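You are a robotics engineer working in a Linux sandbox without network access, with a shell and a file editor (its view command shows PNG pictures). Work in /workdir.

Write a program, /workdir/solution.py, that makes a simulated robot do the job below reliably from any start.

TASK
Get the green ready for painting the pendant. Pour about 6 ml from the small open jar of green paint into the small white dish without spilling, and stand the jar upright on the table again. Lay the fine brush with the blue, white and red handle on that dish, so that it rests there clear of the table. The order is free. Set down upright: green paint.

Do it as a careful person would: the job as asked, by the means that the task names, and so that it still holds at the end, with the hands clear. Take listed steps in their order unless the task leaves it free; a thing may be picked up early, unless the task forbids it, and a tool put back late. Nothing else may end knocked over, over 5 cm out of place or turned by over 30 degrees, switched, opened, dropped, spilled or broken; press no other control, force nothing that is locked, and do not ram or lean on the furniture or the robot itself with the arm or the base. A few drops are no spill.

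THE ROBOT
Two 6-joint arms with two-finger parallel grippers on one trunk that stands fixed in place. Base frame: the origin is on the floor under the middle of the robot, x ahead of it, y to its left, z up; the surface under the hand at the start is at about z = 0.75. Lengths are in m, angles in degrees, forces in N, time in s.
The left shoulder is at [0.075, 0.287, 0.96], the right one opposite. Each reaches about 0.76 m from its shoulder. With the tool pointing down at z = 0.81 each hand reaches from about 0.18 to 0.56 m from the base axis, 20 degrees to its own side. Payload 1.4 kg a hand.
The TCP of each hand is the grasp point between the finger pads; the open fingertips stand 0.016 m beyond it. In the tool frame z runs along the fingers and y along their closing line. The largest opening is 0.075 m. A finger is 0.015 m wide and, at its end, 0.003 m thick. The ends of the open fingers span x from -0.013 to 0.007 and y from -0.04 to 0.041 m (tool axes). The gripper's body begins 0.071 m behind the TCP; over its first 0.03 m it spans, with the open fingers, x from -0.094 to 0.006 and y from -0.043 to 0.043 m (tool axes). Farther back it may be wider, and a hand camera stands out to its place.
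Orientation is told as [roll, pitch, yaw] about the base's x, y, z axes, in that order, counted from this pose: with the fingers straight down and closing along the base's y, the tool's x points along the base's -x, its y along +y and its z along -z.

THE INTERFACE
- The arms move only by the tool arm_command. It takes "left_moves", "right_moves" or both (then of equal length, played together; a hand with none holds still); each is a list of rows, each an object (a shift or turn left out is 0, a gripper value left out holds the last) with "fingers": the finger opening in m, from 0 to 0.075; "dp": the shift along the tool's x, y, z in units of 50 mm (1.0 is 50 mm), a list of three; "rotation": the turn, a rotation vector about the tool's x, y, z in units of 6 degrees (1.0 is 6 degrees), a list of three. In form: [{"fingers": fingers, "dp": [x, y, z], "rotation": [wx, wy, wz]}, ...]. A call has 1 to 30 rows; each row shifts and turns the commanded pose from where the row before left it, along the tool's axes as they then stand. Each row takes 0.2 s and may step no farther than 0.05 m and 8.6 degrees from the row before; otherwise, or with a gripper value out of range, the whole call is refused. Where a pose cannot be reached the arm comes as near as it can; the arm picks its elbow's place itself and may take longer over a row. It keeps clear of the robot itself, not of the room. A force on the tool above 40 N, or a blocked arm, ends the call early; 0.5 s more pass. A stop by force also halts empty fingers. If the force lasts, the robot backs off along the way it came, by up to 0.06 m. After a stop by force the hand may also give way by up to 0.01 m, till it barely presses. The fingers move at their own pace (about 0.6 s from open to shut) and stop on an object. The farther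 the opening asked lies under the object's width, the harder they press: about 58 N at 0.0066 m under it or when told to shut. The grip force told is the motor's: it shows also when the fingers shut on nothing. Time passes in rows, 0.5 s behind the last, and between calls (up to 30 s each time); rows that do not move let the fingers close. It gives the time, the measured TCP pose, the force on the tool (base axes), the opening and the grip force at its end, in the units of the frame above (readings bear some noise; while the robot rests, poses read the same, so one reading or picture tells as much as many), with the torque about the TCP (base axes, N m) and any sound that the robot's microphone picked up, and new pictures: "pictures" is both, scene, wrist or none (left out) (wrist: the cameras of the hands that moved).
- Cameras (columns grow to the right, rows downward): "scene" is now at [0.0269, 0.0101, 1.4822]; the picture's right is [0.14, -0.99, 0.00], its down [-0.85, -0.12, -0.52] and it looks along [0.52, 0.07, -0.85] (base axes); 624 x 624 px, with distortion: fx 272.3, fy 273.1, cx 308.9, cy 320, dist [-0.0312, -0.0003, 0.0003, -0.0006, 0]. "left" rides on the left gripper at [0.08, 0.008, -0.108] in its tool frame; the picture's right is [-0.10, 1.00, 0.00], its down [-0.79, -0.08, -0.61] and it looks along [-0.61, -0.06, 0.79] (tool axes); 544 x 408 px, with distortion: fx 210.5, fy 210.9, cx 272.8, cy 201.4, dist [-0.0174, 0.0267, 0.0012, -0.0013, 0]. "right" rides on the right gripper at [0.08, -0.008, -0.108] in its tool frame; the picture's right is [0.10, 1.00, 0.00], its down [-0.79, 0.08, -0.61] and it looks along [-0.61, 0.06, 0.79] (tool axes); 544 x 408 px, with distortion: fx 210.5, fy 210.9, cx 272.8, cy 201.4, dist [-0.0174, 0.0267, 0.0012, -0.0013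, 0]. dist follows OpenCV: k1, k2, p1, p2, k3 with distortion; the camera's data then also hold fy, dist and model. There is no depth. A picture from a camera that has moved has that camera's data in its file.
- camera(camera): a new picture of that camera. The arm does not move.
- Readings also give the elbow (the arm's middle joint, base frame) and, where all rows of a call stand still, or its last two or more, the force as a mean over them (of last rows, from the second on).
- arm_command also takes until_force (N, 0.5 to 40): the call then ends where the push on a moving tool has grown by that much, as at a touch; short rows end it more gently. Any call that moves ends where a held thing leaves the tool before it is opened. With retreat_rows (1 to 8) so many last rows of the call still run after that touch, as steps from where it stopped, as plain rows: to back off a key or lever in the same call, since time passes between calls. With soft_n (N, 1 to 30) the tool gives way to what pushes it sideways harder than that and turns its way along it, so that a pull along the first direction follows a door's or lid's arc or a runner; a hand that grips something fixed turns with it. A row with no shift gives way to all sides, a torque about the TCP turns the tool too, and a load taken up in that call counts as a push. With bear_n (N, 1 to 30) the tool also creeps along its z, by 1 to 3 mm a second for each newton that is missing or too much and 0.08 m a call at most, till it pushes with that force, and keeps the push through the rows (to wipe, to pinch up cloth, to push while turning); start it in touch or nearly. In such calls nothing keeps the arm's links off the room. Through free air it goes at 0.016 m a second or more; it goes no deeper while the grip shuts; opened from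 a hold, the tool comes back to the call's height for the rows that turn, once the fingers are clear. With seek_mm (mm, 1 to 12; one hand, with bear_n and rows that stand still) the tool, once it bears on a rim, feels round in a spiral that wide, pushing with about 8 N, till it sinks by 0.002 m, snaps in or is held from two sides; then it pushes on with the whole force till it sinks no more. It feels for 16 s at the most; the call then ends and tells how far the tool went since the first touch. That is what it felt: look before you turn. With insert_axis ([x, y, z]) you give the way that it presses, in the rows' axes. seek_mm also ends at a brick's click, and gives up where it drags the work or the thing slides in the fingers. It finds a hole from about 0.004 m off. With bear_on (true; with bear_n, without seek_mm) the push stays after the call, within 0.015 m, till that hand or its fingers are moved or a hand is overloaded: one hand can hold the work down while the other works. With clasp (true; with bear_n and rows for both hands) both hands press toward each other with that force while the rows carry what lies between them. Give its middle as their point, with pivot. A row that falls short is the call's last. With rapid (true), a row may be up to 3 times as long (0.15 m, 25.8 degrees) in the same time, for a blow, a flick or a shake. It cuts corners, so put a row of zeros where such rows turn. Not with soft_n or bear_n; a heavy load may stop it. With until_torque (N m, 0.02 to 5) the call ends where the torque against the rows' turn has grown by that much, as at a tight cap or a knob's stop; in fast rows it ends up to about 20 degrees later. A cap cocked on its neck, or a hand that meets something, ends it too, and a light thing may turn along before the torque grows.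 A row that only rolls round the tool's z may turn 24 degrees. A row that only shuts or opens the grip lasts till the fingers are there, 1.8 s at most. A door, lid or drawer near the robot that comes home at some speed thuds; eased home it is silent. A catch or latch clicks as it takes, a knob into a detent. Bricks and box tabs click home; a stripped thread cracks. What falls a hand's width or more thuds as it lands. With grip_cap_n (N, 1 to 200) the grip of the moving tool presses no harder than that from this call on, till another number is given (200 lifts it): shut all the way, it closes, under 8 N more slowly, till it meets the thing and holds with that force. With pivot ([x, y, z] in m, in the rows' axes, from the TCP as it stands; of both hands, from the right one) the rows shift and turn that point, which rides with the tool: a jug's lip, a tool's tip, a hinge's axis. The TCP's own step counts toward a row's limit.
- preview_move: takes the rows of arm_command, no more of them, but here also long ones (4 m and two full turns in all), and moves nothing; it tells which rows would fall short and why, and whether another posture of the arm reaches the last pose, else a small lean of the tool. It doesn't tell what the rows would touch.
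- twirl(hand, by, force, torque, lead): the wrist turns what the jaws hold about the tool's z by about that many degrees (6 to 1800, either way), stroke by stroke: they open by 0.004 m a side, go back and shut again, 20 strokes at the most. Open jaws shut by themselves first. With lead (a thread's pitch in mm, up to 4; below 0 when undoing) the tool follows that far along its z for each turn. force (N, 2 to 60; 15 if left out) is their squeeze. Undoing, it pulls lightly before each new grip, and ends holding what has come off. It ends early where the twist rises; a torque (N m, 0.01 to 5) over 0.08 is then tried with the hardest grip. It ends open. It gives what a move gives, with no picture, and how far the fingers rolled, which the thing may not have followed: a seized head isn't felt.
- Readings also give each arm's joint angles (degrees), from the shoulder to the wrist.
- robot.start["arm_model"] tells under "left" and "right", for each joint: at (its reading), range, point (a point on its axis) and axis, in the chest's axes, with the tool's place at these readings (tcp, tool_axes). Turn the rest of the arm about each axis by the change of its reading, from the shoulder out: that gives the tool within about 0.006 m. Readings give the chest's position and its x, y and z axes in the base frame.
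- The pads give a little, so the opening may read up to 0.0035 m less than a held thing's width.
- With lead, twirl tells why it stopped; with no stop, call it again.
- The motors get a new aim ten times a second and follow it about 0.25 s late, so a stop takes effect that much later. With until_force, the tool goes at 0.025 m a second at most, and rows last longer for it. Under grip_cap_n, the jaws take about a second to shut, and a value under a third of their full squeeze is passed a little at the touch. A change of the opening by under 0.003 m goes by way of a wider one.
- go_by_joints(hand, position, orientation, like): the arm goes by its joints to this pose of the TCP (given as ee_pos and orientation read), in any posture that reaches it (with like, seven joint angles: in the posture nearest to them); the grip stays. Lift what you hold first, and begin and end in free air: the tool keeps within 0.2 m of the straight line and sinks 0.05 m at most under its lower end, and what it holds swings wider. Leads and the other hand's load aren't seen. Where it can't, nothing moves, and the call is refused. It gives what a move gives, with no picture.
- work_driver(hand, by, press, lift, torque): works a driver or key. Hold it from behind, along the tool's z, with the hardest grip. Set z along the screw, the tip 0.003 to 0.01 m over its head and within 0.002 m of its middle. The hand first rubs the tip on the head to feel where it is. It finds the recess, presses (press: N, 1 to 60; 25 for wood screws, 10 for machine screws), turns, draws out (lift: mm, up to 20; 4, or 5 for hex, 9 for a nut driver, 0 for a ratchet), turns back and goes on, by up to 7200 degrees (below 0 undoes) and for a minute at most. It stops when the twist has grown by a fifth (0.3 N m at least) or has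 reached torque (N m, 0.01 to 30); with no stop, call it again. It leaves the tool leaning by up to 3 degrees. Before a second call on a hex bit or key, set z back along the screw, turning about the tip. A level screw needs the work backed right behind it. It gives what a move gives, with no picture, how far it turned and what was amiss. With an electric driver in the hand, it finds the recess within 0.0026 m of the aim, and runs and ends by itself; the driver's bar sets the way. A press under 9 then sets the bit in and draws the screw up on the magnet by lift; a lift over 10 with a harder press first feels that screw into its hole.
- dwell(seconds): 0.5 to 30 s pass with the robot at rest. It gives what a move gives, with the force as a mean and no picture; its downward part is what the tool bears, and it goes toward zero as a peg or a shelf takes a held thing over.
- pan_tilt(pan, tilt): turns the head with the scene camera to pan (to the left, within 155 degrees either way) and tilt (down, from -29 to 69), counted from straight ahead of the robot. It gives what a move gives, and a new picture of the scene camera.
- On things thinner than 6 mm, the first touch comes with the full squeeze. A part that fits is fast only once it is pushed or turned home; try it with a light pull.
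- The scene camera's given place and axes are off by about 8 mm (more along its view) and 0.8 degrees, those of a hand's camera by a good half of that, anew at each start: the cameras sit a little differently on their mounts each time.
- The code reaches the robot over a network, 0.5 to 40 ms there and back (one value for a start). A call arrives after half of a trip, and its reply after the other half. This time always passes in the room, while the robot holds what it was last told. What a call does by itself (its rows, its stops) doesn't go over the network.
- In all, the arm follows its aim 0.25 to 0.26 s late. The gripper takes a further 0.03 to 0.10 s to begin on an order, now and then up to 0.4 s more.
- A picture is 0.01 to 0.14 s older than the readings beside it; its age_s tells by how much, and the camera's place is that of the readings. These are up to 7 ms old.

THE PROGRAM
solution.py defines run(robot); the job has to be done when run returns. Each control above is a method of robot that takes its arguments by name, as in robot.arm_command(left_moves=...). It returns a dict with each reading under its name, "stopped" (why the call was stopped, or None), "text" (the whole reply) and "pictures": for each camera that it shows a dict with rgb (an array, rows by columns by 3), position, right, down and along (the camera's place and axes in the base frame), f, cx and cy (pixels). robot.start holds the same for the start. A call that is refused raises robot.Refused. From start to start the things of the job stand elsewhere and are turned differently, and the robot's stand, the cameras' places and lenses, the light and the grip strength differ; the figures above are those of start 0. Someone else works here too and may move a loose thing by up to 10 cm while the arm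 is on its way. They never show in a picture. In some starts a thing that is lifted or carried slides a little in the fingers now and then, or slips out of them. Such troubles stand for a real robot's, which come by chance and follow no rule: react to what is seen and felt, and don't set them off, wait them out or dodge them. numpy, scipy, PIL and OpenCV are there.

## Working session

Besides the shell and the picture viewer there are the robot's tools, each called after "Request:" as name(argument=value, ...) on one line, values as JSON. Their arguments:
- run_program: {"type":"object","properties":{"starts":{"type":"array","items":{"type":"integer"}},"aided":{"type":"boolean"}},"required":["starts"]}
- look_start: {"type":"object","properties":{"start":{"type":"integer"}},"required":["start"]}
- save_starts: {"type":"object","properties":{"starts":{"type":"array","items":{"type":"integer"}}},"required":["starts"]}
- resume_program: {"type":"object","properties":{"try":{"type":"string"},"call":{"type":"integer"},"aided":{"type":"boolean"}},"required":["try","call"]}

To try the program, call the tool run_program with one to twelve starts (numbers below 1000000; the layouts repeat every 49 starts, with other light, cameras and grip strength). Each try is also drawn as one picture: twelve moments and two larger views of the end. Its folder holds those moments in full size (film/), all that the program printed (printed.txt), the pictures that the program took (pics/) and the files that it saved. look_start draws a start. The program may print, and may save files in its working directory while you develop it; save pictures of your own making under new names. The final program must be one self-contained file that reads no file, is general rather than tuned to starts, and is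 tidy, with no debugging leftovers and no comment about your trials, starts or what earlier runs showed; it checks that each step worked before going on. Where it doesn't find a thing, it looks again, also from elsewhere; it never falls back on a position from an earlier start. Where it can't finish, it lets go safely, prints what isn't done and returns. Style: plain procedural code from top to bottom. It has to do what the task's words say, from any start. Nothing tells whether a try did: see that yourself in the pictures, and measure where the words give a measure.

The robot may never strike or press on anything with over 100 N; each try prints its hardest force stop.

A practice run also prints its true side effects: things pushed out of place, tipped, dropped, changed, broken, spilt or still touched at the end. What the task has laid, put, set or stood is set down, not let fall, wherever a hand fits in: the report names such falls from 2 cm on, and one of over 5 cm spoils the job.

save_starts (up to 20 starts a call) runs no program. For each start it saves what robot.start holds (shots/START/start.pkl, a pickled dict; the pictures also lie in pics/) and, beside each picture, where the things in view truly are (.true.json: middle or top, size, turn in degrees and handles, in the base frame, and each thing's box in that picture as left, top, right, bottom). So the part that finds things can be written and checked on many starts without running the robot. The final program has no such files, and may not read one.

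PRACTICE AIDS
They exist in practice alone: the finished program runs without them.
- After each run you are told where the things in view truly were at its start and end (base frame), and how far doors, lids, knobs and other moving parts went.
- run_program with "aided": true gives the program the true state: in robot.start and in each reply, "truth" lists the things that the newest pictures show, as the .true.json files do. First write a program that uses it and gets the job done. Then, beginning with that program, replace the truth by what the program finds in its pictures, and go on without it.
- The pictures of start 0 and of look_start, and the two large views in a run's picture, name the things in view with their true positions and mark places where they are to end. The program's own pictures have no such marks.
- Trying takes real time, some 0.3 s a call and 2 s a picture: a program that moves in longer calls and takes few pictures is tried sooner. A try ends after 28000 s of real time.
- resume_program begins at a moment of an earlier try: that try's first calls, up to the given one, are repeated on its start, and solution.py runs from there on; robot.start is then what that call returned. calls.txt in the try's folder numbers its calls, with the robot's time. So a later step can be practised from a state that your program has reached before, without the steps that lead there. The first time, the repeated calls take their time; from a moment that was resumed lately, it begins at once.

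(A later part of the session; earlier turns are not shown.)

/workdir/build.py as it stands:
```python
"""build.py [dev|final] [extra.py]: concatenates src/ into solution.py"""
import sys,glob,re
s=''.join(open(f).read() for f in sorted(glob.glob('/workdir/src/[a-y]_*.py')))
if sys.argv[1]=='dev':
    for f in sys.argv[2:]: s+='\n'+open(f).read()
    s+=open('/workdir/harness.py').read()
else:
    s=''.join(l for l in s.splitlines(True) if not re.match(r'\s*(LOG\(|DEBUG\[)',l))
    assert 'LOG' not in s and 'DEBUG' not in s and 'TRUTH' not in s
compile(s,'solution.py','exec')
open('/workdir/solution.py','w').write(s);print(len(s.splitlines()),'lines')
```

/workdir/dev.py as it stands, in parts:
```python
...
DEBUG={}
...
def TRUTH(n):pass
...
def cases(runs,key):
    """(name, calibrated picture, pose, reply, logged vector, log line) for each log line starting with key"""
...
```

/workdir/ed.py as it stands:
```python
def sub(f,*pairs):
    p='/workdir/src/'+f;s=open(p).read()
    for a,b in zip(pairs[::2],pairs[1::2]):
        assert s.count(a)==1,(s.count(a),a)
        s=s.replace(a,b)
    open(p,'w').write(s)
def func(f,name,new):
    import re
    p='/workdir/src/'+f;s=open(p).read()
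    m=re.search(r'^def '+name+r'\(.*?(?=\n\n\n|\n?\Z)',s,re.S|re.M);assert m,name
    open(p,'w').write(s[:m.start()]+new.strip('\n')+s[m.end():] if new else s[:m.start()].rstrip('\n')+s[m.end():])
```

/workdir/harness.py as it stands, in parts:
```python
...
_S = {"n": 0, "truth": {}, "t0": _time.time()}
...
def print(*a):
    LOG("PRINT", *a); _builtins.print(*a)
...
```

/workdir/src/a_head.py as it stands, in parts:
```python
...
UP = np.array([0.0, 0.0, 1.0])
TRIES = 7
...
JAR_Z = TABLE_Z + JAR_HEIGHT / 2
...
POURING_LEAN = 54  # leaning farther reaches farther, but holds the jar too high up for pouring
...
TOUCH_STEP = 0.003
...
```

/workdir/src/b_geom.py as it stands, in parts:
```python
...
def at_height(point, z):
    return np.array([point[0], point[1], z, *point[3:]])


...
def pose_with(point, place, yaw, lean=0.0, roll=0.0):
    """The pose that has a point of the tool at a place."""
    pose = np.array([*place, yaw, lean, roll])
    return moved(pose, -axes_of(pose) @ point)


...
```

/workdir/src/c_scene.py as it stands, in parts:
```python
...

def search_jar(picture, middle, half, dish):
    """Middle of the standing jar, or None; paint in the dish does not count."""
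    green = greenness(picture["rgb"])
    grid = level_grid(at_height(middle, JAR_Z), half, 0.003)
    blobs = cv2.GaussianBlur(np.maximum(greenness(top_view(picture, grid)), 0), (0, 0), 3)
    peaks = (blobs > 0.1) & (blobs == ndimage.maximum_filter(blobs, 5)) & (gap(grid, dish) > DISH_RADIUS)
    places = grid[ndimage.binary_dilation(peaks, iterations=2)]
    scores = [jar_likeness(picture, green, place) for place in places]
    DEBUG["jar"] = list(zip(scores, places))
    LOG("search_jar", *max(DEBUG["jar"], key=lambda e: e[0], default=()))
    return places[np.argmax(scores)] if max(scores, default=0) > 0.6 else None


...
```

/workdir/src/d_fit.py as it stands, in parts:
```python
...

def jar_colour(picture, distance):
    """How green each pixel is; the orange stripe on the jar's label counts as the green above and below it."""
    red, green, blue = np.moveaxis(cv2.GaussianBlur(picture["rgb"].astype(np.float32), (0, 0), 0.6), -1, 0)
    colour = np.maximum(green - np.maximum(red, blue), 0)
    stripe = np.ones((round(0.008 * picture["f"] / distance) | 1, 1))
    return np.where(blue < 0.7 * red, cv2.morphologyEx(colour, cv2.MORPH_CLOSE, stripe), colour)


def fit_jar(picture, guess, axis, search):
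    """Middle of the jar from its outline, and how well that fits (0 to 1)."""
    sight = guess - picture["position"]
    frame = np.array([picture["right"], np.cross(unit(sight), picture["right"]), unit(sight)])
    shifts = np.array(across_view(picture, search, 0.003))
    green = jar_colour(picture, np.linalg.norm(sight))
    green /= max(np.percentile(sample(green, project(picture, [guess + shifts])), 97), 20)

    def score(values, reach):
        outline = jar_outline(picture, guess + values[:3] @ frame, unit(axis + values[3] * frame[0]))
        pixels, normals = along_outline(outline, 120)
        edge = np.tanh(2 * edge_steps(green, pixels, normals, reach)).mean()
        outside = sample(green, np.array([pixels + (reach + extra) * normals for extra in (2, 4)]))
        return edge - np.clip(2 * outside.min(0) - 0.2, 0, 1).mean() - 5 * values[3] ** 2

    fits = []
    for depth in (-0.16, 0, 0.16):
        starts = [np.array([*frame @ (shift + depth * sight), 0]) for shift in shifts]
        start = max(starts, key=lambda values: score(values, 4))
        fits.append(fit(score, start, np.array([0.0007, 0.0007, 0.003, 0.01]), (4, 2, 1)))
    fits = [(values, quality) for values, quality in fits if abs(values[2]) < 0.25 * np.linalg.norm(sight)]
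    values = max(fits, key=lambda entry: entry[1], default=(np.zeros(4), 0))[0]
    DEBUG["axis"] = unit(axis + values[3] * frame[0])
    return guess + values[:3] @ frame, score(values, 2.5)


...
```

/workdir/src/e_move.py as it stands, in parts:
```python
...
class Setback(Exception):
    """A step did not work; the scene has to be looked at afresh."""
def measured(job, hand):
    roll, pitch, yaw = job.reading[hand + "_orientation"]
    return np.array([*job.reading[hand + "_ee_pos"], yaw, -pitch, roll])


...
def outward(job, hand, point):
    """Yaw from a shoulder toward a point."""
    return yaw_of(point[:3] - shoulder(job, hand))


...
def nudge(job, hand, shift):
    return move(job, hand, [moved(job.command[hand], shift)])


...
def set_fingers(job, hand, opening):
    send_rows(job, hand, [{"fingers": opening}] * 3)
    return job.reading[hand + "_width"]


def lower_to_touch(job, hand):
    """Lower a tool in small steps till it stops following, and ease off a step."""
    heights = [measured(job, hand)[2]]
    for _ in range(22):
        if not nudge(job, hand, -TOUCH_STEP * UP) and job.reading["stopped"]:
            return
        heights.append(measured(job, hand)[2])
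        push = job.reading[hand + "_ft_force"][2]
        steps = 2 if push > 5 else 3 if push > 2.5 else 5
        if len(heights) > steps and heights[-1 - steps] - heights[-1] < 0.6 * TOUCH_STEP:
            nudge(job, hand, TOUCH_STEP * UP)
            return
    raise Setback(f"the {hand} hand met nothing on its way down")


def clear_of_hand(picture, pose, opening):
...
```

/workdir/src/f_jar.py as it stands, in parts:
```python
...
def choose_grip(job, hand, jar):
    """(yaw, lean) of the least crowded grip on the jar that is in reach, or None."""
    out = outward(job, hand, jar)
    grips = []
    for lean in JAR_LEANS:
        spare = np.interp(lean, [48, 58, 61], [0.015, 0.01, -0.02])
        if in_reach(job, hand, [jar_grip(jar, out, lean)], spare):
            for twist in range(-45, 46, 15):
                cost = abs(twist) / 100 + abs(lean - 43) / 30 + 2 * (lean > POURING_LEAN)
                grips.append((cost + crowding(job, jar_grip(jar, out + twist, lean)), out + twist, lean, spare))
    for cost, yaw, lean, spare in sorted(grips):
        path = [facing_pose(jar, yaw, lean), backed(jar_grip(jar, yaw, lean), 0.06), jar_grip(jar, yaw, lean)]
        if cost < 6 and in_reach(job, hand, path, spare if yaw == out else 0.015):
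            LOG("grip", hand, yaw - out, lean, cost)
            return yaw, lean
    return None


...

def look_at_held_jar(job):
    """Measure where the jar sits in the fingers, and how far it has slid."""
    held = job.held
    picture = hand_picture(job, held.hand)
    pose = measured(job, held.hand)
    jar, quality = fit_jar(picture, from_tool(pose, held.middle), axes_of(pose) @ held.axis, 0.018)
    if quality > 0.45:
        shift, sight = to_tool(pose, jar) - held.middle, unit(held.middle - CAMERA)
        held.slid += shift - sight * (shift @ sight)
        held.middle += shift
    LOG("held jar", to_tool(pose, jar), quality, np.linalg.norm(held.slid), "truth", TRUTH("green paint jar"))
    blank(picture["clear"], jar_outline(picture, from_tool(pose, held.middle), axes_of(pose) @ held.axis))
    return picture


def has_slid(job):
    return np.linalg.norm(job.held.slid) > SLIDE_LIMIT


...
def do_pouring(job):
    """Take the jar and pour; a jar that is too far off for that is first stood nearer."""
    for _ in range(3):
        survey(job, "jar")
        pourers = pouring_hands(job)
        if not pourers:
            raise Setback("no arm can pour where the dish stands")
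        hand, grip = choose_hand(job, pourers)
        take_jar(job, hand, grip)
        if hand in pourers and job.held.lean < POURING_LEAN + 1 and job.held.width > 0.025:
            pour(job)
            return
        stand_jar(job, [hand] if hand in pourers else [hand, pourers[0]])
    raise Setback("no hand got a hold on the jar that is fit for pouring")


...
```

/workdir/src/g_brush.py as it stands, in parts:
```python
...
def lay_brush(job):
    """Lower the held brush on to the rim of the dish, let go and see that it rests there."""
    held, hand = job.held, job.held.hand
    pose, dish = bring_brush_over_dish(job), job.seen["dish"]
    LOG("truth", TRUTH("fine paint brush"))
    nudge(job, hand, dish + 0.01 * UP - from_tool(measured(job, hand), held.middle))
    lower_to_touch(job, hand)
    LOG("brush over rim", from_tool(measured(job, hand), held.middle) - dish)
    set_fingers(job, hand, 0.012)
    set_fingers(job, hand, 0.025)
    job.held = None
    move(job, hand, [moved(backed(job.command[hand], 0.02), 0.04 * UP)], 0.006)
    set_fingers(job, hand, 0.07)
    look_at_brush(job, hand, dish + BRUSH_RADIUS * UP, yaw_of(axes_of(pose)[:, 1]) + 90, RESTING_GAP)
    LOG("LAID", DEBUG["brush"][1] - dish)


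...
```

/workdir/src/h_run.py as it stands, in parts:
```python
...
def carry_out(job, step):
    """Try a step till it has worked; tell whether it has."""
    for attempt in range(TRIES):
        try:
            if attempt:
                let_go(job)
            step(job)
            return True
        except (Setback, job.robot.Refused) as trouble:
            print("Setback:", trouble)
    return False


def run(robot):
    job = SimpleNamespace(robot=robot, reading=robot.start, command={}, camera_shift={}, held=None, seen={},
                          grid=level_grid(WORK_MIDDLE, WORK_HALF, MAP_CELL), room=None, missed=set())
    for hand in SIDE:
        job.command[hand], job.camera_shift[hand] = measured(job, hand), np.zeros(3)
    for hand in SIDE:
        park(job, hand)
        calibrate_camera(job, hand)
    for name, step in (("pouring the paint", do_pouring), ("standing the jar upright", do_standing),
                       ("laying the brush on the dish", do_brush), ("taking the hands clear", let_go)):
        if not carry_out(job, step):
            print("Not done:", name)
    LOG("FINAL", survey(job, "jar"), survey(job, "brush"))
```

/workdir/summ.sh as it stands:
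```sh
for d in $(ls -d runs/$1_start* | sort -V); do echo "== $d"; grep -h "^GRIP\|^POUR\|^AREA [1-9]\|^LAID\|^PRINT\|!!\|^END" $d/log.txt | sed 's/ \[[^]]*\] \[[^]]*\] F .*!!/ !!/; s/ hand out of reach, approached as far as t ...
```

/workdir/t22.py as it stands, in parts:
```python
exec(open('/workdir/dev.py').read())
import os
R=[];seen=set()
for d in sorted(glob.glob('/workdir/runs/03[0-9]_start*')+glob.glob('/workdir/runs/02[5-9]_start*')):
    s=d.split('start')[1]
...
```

View /workdir/pics/m.png

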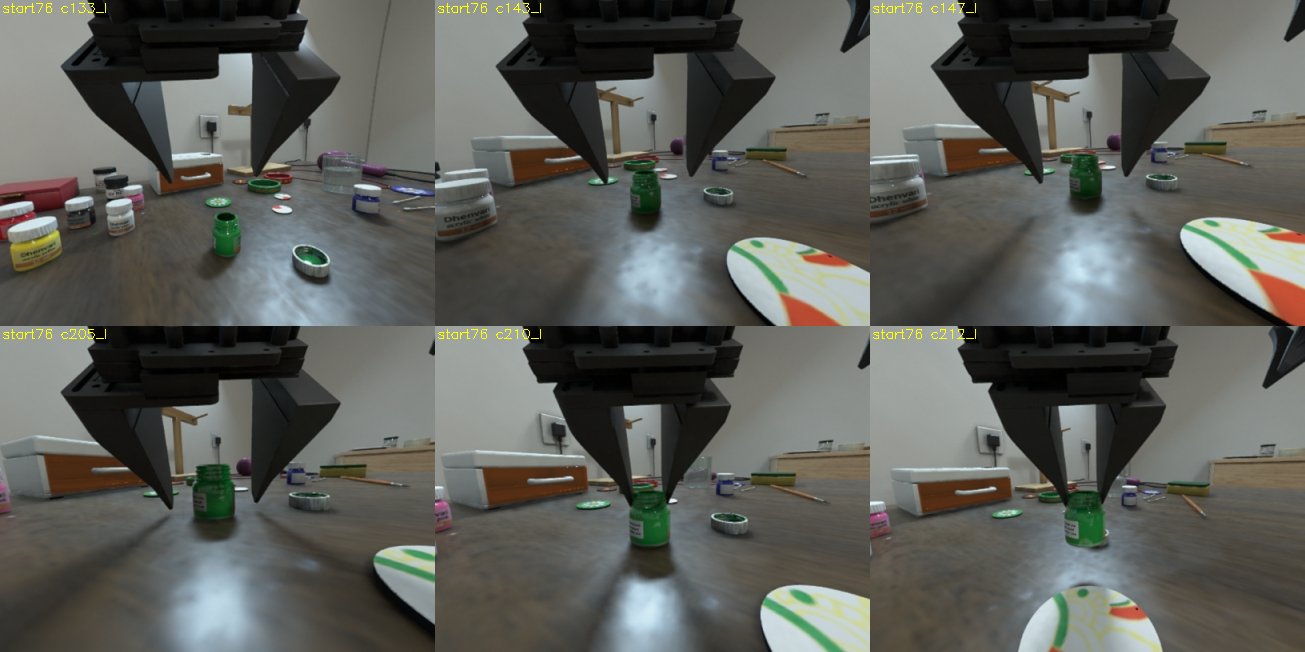

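```bash
cd /workdir && nproc && cat > t23.py <<'E'
exec(open('/workdir/dev.py').read())
import inspect
from multiprocessing import Pool
cv2.setNumThreads(1)
src=open('/workdir/src/d_fit.py').read()
f=re.search(r'^def fit_jar\(.*?(?=\n\n\n)',src,re.S|re.M)[0].replace("    fits = [(values, q","    DEBUG['fits']=[(guess+v[:3]@frame,q,v[2]/np.linalg.norm(sight)) for v,q in fits]\n    fits = [(values, q")
exec(f)
def one(d):
    out=[];seq=[];guess=None
    for name,P,pose,r,v,l in cases(d,('fit_jar','search_jar','GRIP','STAND','PRINT')):
        if l.startswith('search_jar'): guess=v;search=0.036
        elif l.startswith('STAND'): guess=None
        elif l.startswith('fit_jar') and guess is not None:
            j,q=fit_jar(P,guess,UP,search);seq.append((name,search,guess,j,q,DEBUG['fits']));guess=v;search=0.015
        elif l.startswith('GRIP'):
            out+=[(*s,seq[-1][3]) for s in seq];seq=[]
    return out
ds=[d.split('/')[-1] for d in glob.glob('/workdir/runs/03[0-9]_start*')+glob.glob('/workdir/runs/02[58]_start*') if glob.glob(d+'/c005*')]
with Pool(8) as p: R=sum(p.map(one,ds),[])
pickle.dump(R,open('/tmp/R.pkl','wb'))
print(len(R))
for name,search,guess,j,q,fits,ref in R:
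    if np.linalg.norm(j-ref)>0.012: print(name,search,'guess err %.0f'%(1e3*np.linalg.norm(guess-ref)),'| '.join('e%.0f q%.2f d%.2f '%(1e3*np.linalg.norm(a-ref),b,c) for a,b,c in fits))
for w in (0,0.3,0.6,1,2):
    e=np.array([np.linalg.norm(max(fits,key=lambda t:t[1]-w*abs(t[2])-9*(abs(t[2])>.25))[0]-ref) for *_,fits,ref in R])*1e3
    print(w,e.mean(),np.sort(e)[-8:])
E
time python t23.py
```

```text
2
269
033_36#22 0.036 guess err 20 e20 q0.64 d0.01 | e20 q0.64 d0.01 | e20 q0.64 d0.01 
034_36#22 0.036 guess err 18 e18 q0.65 d0.01 | e18 q0.65 d0.01 | e18 q0.65 d0.01 
034_25#22 0.036 guess err 14 e13 q0.64 d-0.03 | e13 q0.64 d-0.03 | e13 q0.64 d-0.03 
037_52#55 0.036 guess err 13 e23 q0.60 d-0.04 | e22 q0.60 d-0.04 | e22 q0.60 d-0.04 
037_52#66 0.015 guess err 23 e12 q0.53 d0.06 | e12 q0.53 d0.06 | e12 q0.53 d0.06 
036_77#47 0.036 guess err 17 e14 q0.52 d-0.06 | e14 q0.52 d-0.06 | e17 q0.15 d0.05 
032_20#25 0.036 guess err 16 e14 q0.57 d-0.05 | e14 q0.57 d-0.05 | e14 q0.57 d-0.05 
030_32#20 0.036 guess err 7 e15 q0.62 d-0.04 | e16 q0.62 d-0.04 | e16 q0.62 d-0.04 
033_25#22 0.036 guess err 13 e13 q0.63 d-0.04 | e13 q0.63 d-0.04 | e13 q0.63 d-0.04 
037_76#143 0.015 guess err 7 e35 q0.39 d-0.17 | e9 q0.29 d0.09 | e22 q0.25 d0.15 
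037_76#147 0.015 guess err 35 e1 q0.46 d0.27 | e2 q0.46 d0.27 | e2 q0.46 d0.27 
036_50#52 0.036 guess err 19 e15 q0.57 d-0.12 | e20 q0.41 d0.01 | e20 q0.41 d0.01 
036_70#119 0.036 guess err 19 e15 q0.65 d0.02 | e15 q0.65 d0.03 | e15 q0.65 d0.02 
036_70#129 0.015 guess err 15 e24 q0.28 d-0.07 | e25 q0.28 d-0.08 | e7 q0.20 d0.09 
036_52#56 0.036 guess err 13 e21 q0.64 d-0.05 | e20 q0.64 d-0.04 | e20 q0.64 d-0.04 
025_8#36 0.036 guess err 26 e12 q0.67 d-0.09 | e12 q0.67 d-0.09 | e32 q0.31 d0.07 
025_31#34 0.036 guess err 17 e18 q0.60 d-0.00 | e18 q0.60 d-0.00 | e18 q0.60 d-0.00 
025_31#44 0.015 guess err 18 e13 q0.36 d0.00 | e13 q0.36 d0.00 | e13 q0.36 d0.00 
028_38#33 0.036 guess err 12 e48 q0.37 d-0.19 | e9 q0.28 d-0.00 | e49 q0.24 d0.21 
025_30#20 0.036 guess err 11 e12 q0.52 d-0.08 | e12 q0.52 d-0.08 | e24 q0.30 d0.05 
025_28#28 0.036 guess err 11 e13 q0.69 d-0.01 | e13 q0.69 d-0.01 | e31 q0.29 d0.16 
028_19#22 0.036 guess err 14 e12 q0.62 d-0.08 | e12 q0.62 d-0.08 | e12 q0.62 d-0.08 
0 4.436380715156836 [18.1 18.3 20.3 20.4 22.7 23.6 35.  47.8]
0.3 4.46885314334762 [18.1 18.3 20.3 20.4 22.5 23.6 35.  47.8]
0.6 4.344644133883215 [15.4 17.8 18.3 19.8 20.3 22.2 23.6 35. ]
1 4.347232440489407 [15.4 17.8 18.3 19.8 20.3 22.2 23.6 35. ]
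2 4.350808212995887 [18.3 19.6 19.8 20.3 20.3 22.2 23.6 24.2]
real	1m35.168s
user	2m47.346s
sys	0m0.946s
```

```bash
cd /workdir && cat > e1.py <<'E'
from ed import *
sub('d_fit.py','''    fits = [(values, quality) for values, quality in fits if abs(values[2]) < 0.25 * np.linalg.norm(sight)]
    values = max(fits, key=lambda entry: entry[1], default=(np.zeros(4), 0))[0]
''','''    fits = [(values, quality - 0.7 * abs(values[2]) / distance)
            for values, quality in fits if abs(values[2]) < distance / 3]
    values = max(fits, key=lambda entry: entry[1], default=(np.zeros(4), 0))[0]
''','''    sight = guess - picture["position"]
    frame =''','''    sight = guess - picture["position"]
    distance = np.linalg.norm(sight)
    frame =''','jar_colour(picture, np.linalg.norm(sight))','jar_colour(picture, distance)')
sub('f_jar.py','''    look_at_held_jar(job)
    job.held.slid = np.zeros(3)
''','''    look_at_held_jar(job)
''','job.held.lean < POURING_LEAN + 1 and job.held.width > 0.025:','job.held.lean < POURING_LEAN + 1 and job.held.width > 0.025 and not has_slid(job):',
'''    """(yaw, lean) of the least crowded grip on the jar that is in reach, or None."""
    out = outward(job, hand, jar)
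''','''    """(yaw, lean) of the least crowded grip on the jar that is in reach, or None."""
    out = outward(job, hand, jar)
    liked = (0, 15, -15, 30, -30)[job.attempt % 5]  # a new attempt comes from a new side
''','cost = abs(twist) / 100 +','cost = abs(twist - liked) / 100 +')
sub('h_run.py','''    for attempt in range(TRIES):
        try:
''','''    for attempt in range(TRIES):
        job.attempt = attempt
        try:
''','room=None, missed=set())','room=None, missed=set(), attempt=0)')
E
python e1.py && cat > exp/p6.py <<'E'
# test of the touch-height check: the first spot is deliberately on the edge of the lid
_standing_pose = standing_pose
def standing_pose(job, hands):
    if "once" in DEBUG: return _standing_pose(job, hands)
    DEBUG["once"] = 1
    spot = at_height(np.array(TRUTH("work table") or [0])[0] if False else np.array(_S["truth"]["work table"]["top"]) + [-0.163 - 0.02, -0.097, 0], JAR_Z)
    return pose_with(job.held.middle, spot, outward(job, job.held.hand, spot), job.held.lean)
E
python build.py dev exp/p6.py
```

```text
1216 lines
```

Request:
run_program(starts=[76,101], aided=true)

```text
start 76: the program ran to its end; ended at 229 s after 281 calls; force stops 0; side effects: none; picture: runs/038_start76/film.png
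truly, at the start (base frame, m): green paint jar middle [0.64, -0.035, 0.768], turned -36.0 degrees; mixing dish middle [0.253, 0.115, 0.763], turned 134.0 degrees; work table top [0.715, 0.05, 0.75], turned -90.0 degrees; fine paint brush middle [0.252, -0.117, 0.753], turned 42.0 degrees; sponge middle [0.48, -0.45, 0.766]; wooden liner brush middle [0.465, -0.295, 0.753], turned 103.0 degrees; half-painted pendant middle [0.5, 0.049, 0.751], turned -90.0 degrees; cotton bud middle [0.535, -0.31, 0.752], turned 70.0 degrees; flat paint brush middle [0.455, 0.385, 0.754], turned -98.0 degrees; necklace middle [0.572, -0.412, 0.752], turned -90.0 degrees; cotton bud middle [0.558, -0.335, 0.752], turned 81.0 degrees; resin brush middle [0.488, 0.385, 0.753], turned -94.0 degrees; blue paint jar lid middle [0.575, -0.225, 0.785], turned -80.0 degrees; blue paint jar middle [0.575, -0.225, 0.768], turned -80.0 degrees; green paint jar lid middle [0.552, -0.047, 0.755], turned -90.0 degrees; water glass middle [0.65, -0.315, 0.787], turned -90.0 degrees
truly, at the end (base frame, m): green paint jar middle [0.356, 0.022, 0.768], turned -86.0 degrees; mixing dish middle [0.253, 0.115, 0.763], turned 134.0 degrees; work table top [0.715, 0.05, 0.75], turned -90.0 degrees; fine paint brush middle [0.257, 0.127, 0.778], turned 81.0 degrees; sponge middle [0.48, -0.45, 0.766]; flat paint brush middle [0.455, 0.385, 0.754], turned -98.0 degrees; resin brush middle [0.488, 0.385, 0.753], turned -94.0 degrees; wooden liner brush middle [0.465, -0.295, 0.753], turned 103.0 degrees; yellow pendant middle [0.53, 0.61, 0.805], turned -90.0 degrees; banding wheel middle [0.53, 0.61, 0.798], turned to -0.0 degrees (shut 0.0, open 360.0); cotton bud middle [0.535, -0.31, 0.752], turned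 70.0 degrees; necklace middle [0.572, -0.412, 0.752], turned -90.0 degrees; cotton bud middle [0.558, -0.335, 0.752], turned 81.0 degrees; banding wheel base middle [0.53, 0.61, 0.768], turned -90.0 degrees; pencil middle [0.43, 0.67, 0.754], turned -86.0 degrees; blue paint jar lid middle [0.575, -0.225, 0.785], turned -80.0 degrees
truly, parts that move: banding wheel turns from 0 (shut) to 360 (open) degrees: -0 at the start, -0 to -0 on the way, -0 at the end

start 101: the program ran to its end; ended at 187 s after 218 calls; force stops 0; side effects: none; picture: runs/038_start101/film.png
truly, at the start (base frame, m): green paint jar middle [0.662, -0.027, 0.768], turned 26.0 degrees; mixing dish middle [0.522, 0.119, 0.763], turned -162.0 degrees; work table top [0.715, 0.0, 0.75], turned -90.0 degrees; fine paint brush middle [0.436, -0.137, 0.753], turned 2.0 degrees; half-painted pendant middle [0.5, -0.001, 0.751], turned -90.0 degrees; flat paint brush middle [0.455, 0.335, 0.754], turned -98.0 degrees; green paint jar lid middle [0.552, -0.097, 0.755], turned -90.0 degrees; resin brush middle [0.488, 0.335, 0.753], turned -94.0 degrees; wooden liner brush middle [0.465, -0.345, 0.753], turned 103.0 degrees; blue paint jar lid middle [0.575, -0.275, 0.785], turned -80.0 degrees; blue paint jar middle [0.575, -0.275, 0.768], turned -80.0 degrees; cotton bud middle [0.535, -0.36, 0.752], turned 70.0 degrees; red and white earring middle [0.647, -0.174, 0.751], turned 122.0 degrees; cotton bud middle [0.558, -0.385, 0.752], turned 81.0 degrees
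truly, at the end (base frame, m): green paint jar middle [0.589, -0.017, 0.768], turned 30.0 degrees; mixing dish middle [0.523, 0.109, 0.763], turned -155.0 degrees; work table top [0.715, 0.0, 0.75], turned -90.0 degrees; fine paint brush middle [0.532, 0.107, 0.778], turned -44.0 degrees; flat paint brush middle [0.455, 0.335, 0.754], turned -98.0 degrees; yellow pendant middle [0.53, 0.56, 0.805], turned -90.0 degrees; sponge middle [0.48, -0.5, 0.766]; banding wheel middle [0.53, 0.56, 0.798], turned to -0.0 degrees (shut 0.0, open 360.0); resin brush middle [0.488, 0.335, 0.753], turned -94.0 degrees; wooden liner brush middle [0.465, -0.345, 0.753], turned 103.0 degrees; pencil middle [0.43, 0.62, 0.754], turned -86.0 degrees; banding wheel base middle [0.53, 0.56, 0.768], turned -90.0 degrees; cotton bud middle [0.535, -0.36, 0.752], turned 70.0 degrees; cotton bud middle [0.558, -0.385, 0.752], turned 81.0 degrees; necklace middle [0.572, -0.462, 0.752], turned -90.0 degrees; blue paint jar lid middle [0.575, -0.275, 0.785], turned -80.0 degrees
truly, parts that move: banding wheel turns from 0 (shut) to 360 (open) degrees: -0 at the start, -0 to -0 on the way, -0 at the end
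```

```bash
cd /workdir && grep "^STAND\|^stand at\|^GRIP\|^POUR\|^AREA [1-9]" runs/038*/log.txt | cut -c1-150; grep -v " pv " runs/038_start101/log.txt | sed -n '/^brush in tool/,/^LAID/p' | cut -c1-150
```

```text
runs/038_start101/log.txt:GRIP 0.0288 57 [-0.0009 -0 0.0035] 52.7
runs/038_start101/log.txt:POUR 52.7 110.2 [[0.531 0.13 0.831] -23 110] [[0.522 0.119 0.763] -162 0]
runs/038_start101/log.txt:AREA 1293
runs/038_start101/log.txt:STAND [0.5327 -0.0989 0.7812] dz 0.01036
runs/038_start101/log.txt:stand at [0.589 -0.011 0.7685] 20 0.1507 0.0494
runs/038_start101/log.txt:STAND [0.5899 -0.0156 0.7708] dz 4.709e-05
runs/038_start76/log.txt:GRIP 0.0282 58.2 [0.0033 -0 0.0023] 44.4
runs/038_start76/log.txt:STAND [0.5387 -0.0438 0.7848] dz 0.009906
runs/038_start76/log.txt:stand at [0.577 0.022 0.7685] 0 0.1042 0.05096
runs/038_start76/log.txt:STAND [0.5836 0.0236 0.7755] dz 0.0005618
runs/038_start76/log.txt:GRIP 0.0283 58.1 [0.0019 0 0.0011] 43.4
runs/038_start76/log.txt:POUR 43.4 110.2 [[0.247 0.105 0.839] -86 111] [[0.253 0.115 0.763] 134 0]
runs/038_start76/log.txt:AREA 1380
runs/038_start76/log.txt:stand at [0.355 0.022 0.7685] -40 0.1007 0.1013
runs/038_start76/log.txt:STAND [0.3571 0.0206 0.7677] dz -0.0007858
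brush in tool [0.0026 0.0013 0.0136] -2.1
   #175 t=152.3 r 3 [0.4368 -0.147 0.7669] [-0.9 -1 7.9] F [1.1 -0.4 5.4] w 0.0039 56.8
   #176 t=154.7 r 9 [0.4413 -0.1444 0.8335] [-0.8 0.6 7.8] F [-3.4 -1.4 -1.9] w 0.0039 57.3
lay right -80 40 0.025
   #193 t=158.3 r 15 [0.5196 0.1209 0.8424] [41.2 -0.4 -35.3] F [0.7 -0.3 2] w 0.0039 56.7
   #194 t=159.0 rP 1 [0.5196 0.1209 0.8418] [41.2 -0.3 -35.3] F [0.2 -0.4 0.7] w 0.0039 57.1
search_dish 0.5143 [0.52 0.114 0.776]
fit_dish [0.5283 0.115 0.7643] 0.8467 [0.9352 -4.825] truth [[0.522 0.119 0.763] -162 0]
   #195 t=160.4 r 4 [0.5213 0.1165 0.8088] [41.1 -0.4 -35.7] F [-1.9 -0.8 2.1] w 0.0039 57.3
   #196 t=161.2 rP 1 [0.5213 0.1164 0.8089] [41.1 -0.4 -35.7] F [-0.5 0.2 1.6] w 0.0039 57.1
search_dish 0.5807 [0.5323 0.117 0.7643]
fit_dish [0.5284 0.1167 0.767] 0.6366 [2.87 -1.138] truth [[0.522 0.119 0.763] -162 0]
truth [[0.519 0.124 0.812] -35 45]
   #197 t=162.4 r 3 [0.5267 0.1069 0.786] [41 -0.6 -36] F [-0.2 -1.3 2.3] w 0.0039 56.8
   #198 t=163.1 r 1 [0.5265 0.1065 0.7826] [40.9 -0.6 -36] F [-1.7 -1.7 2.2] w 0.0039 57
   #199 t=163.8 r 1 [0.5258 0.1061 0.7793] [40.9 -0.6 -36] F [-5.5 -3.6 2.7] w 0.0039 56.8
   #200 t=164.5 r 1 [0.5267 0.1067 0.7779] [41.2 -0.7 -36] F [-7 -4.5 4] w 0.0039 56.9
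   #201 t=165.3 r 1 [0.5283 0.1072 0.7779] [41.8 -0.8 -35.9] F [-2.5 -0.9 2.2] w 0.0039 57
   #202 t=166.0 r 1 [0.5291 0.1077 0.777] [41.9 -0.8 -36] F [-6 -2.7 3.9] w 0.0039 57.3
   #203 t=166.8 r 1 [0.5313 0.1084 0.7757] [42.5 -1 -36] F [-9.4 -5.2 4.1] w 0.0039 57
   #204 t=167.5 r 1 [0.5323 0.1101 0.7757] [42.9 -1.1 -35.9] F [-5.1 -2.8 3.9] w 0.0039 57
   #205 t=168.2 r 1 [0.5334 0.1109 0.7752] [43.3 -1.1 -35.8] F [-5.5 -3.4 4] w 0.0039 57.4
   #206 t=168.9 r 1 [0.5347 0.1127 0.775] [43.8 -1.1 -35.7] F [-5.5 -3.8 5.9] w 0.0039 57.2
   #207 t=169.7 r 1 [0.5348 0.1125 0.7752] [43.8 -1.1 -35.7] F [-2.5 -0.7 3.1] w 0.0039 56.8
brush over rim [0.0099 0.0049 -0.0016]
   #208 t=170.8 r 3 [0.5322 0.1108 0.7719] [43.1 -0.8 -35.7] F [-3.7 -1.9 2.9] w 0.0121 1
   #209 t=172.1 r 3 [0.5319 0.1097 0.7685] [42.7 -0.8 -35.8] F [-3.4 -2 2.8] w 0.025 0.1
   #210 t=174.6 r 10 [0.5165 0.0945 0.8007] [40.1 0 -35.8] F [1.7 1.8 -1.3] w 0.0253 0.1
   #211 t=176.1 r 3 [0.5156 0.0935 0.7999] [39.8 -0.1 -35.5] F [2.2 1.7 -1.7] w 0.0694 0.1
   #212 t=176.9 rP 1 [0.5157 0.0935 0.7999] [39.8 -0.1 -35.5] F [2.6 2.4 -1.5] w 0.0694 0.1
search_brush 0.6978 [0.5386 0.1045 0.7695] 142.7
truth [[0.532 0.107 0.778] -44 0]
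LAID [0.0102 -0.0122 0.0025]
```

```bash
cd /workdir && cat > e1.py <<'E'
from ed import *
func('e_move.py','lower_to_touch','''def lower_to_touch(job, hand):
    """Lower a tool in small steps till it stops following, and ease off till it barely presses."""
    heights, stalled = [measured(job, hand)[2]], 0
    for _ in range(22):
        if not nudge(job, hand, -TOUCH_STEP * UP) and job.reading["stopped"]:
            return
        heights.append(measured(job, hand)[2])
        stalled = stalled + 1 if heights[-2] - heights[-1] < 0.6 * TOUCH_STEP else 0
        push = job.reading[hand + "_ft_force"][2]
        steps = 2 if push > 5 else 3 if push > 2.5 else 5
        if len(heights) > steps and heights[-1 - steps] - heights[-1] < 0.6 * TOUCH_STEP:
            nudge(job, hand, max(stalled - 2, 1) * TOUCH_STEP * UP)
            return
    raise Setback(f"the {hand} hand met nothing on its way down")
''')
sub('g_brush.py','set_fingers(job, hand, 0.025)','set_fingers(job, hand, 0.018)')
E
python e1.py && python build.py dev && sed -i 's/"^GRIP\\|/"^GRIP\\|^STAND\\|^BRIM\\|/' summ.sh && cat summ.sh
```

```text
1209 lines
for d in $(ls -d runs/$1_start* | sort -V); do echo "== $d"; grep -h "^GRIP\|^STAND\|^BRIM\|^POUR\|^AREA [1-9]\|^LAID\|^PRINT\|!!\|^END" $d/log.txt | sed 's/ \[[^]]*\] \[[^]]*\] F .*!!/ !!/; s/ hand out of reach, approached as far as the arm can//' | cut -c1-${2:-130}; done
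```

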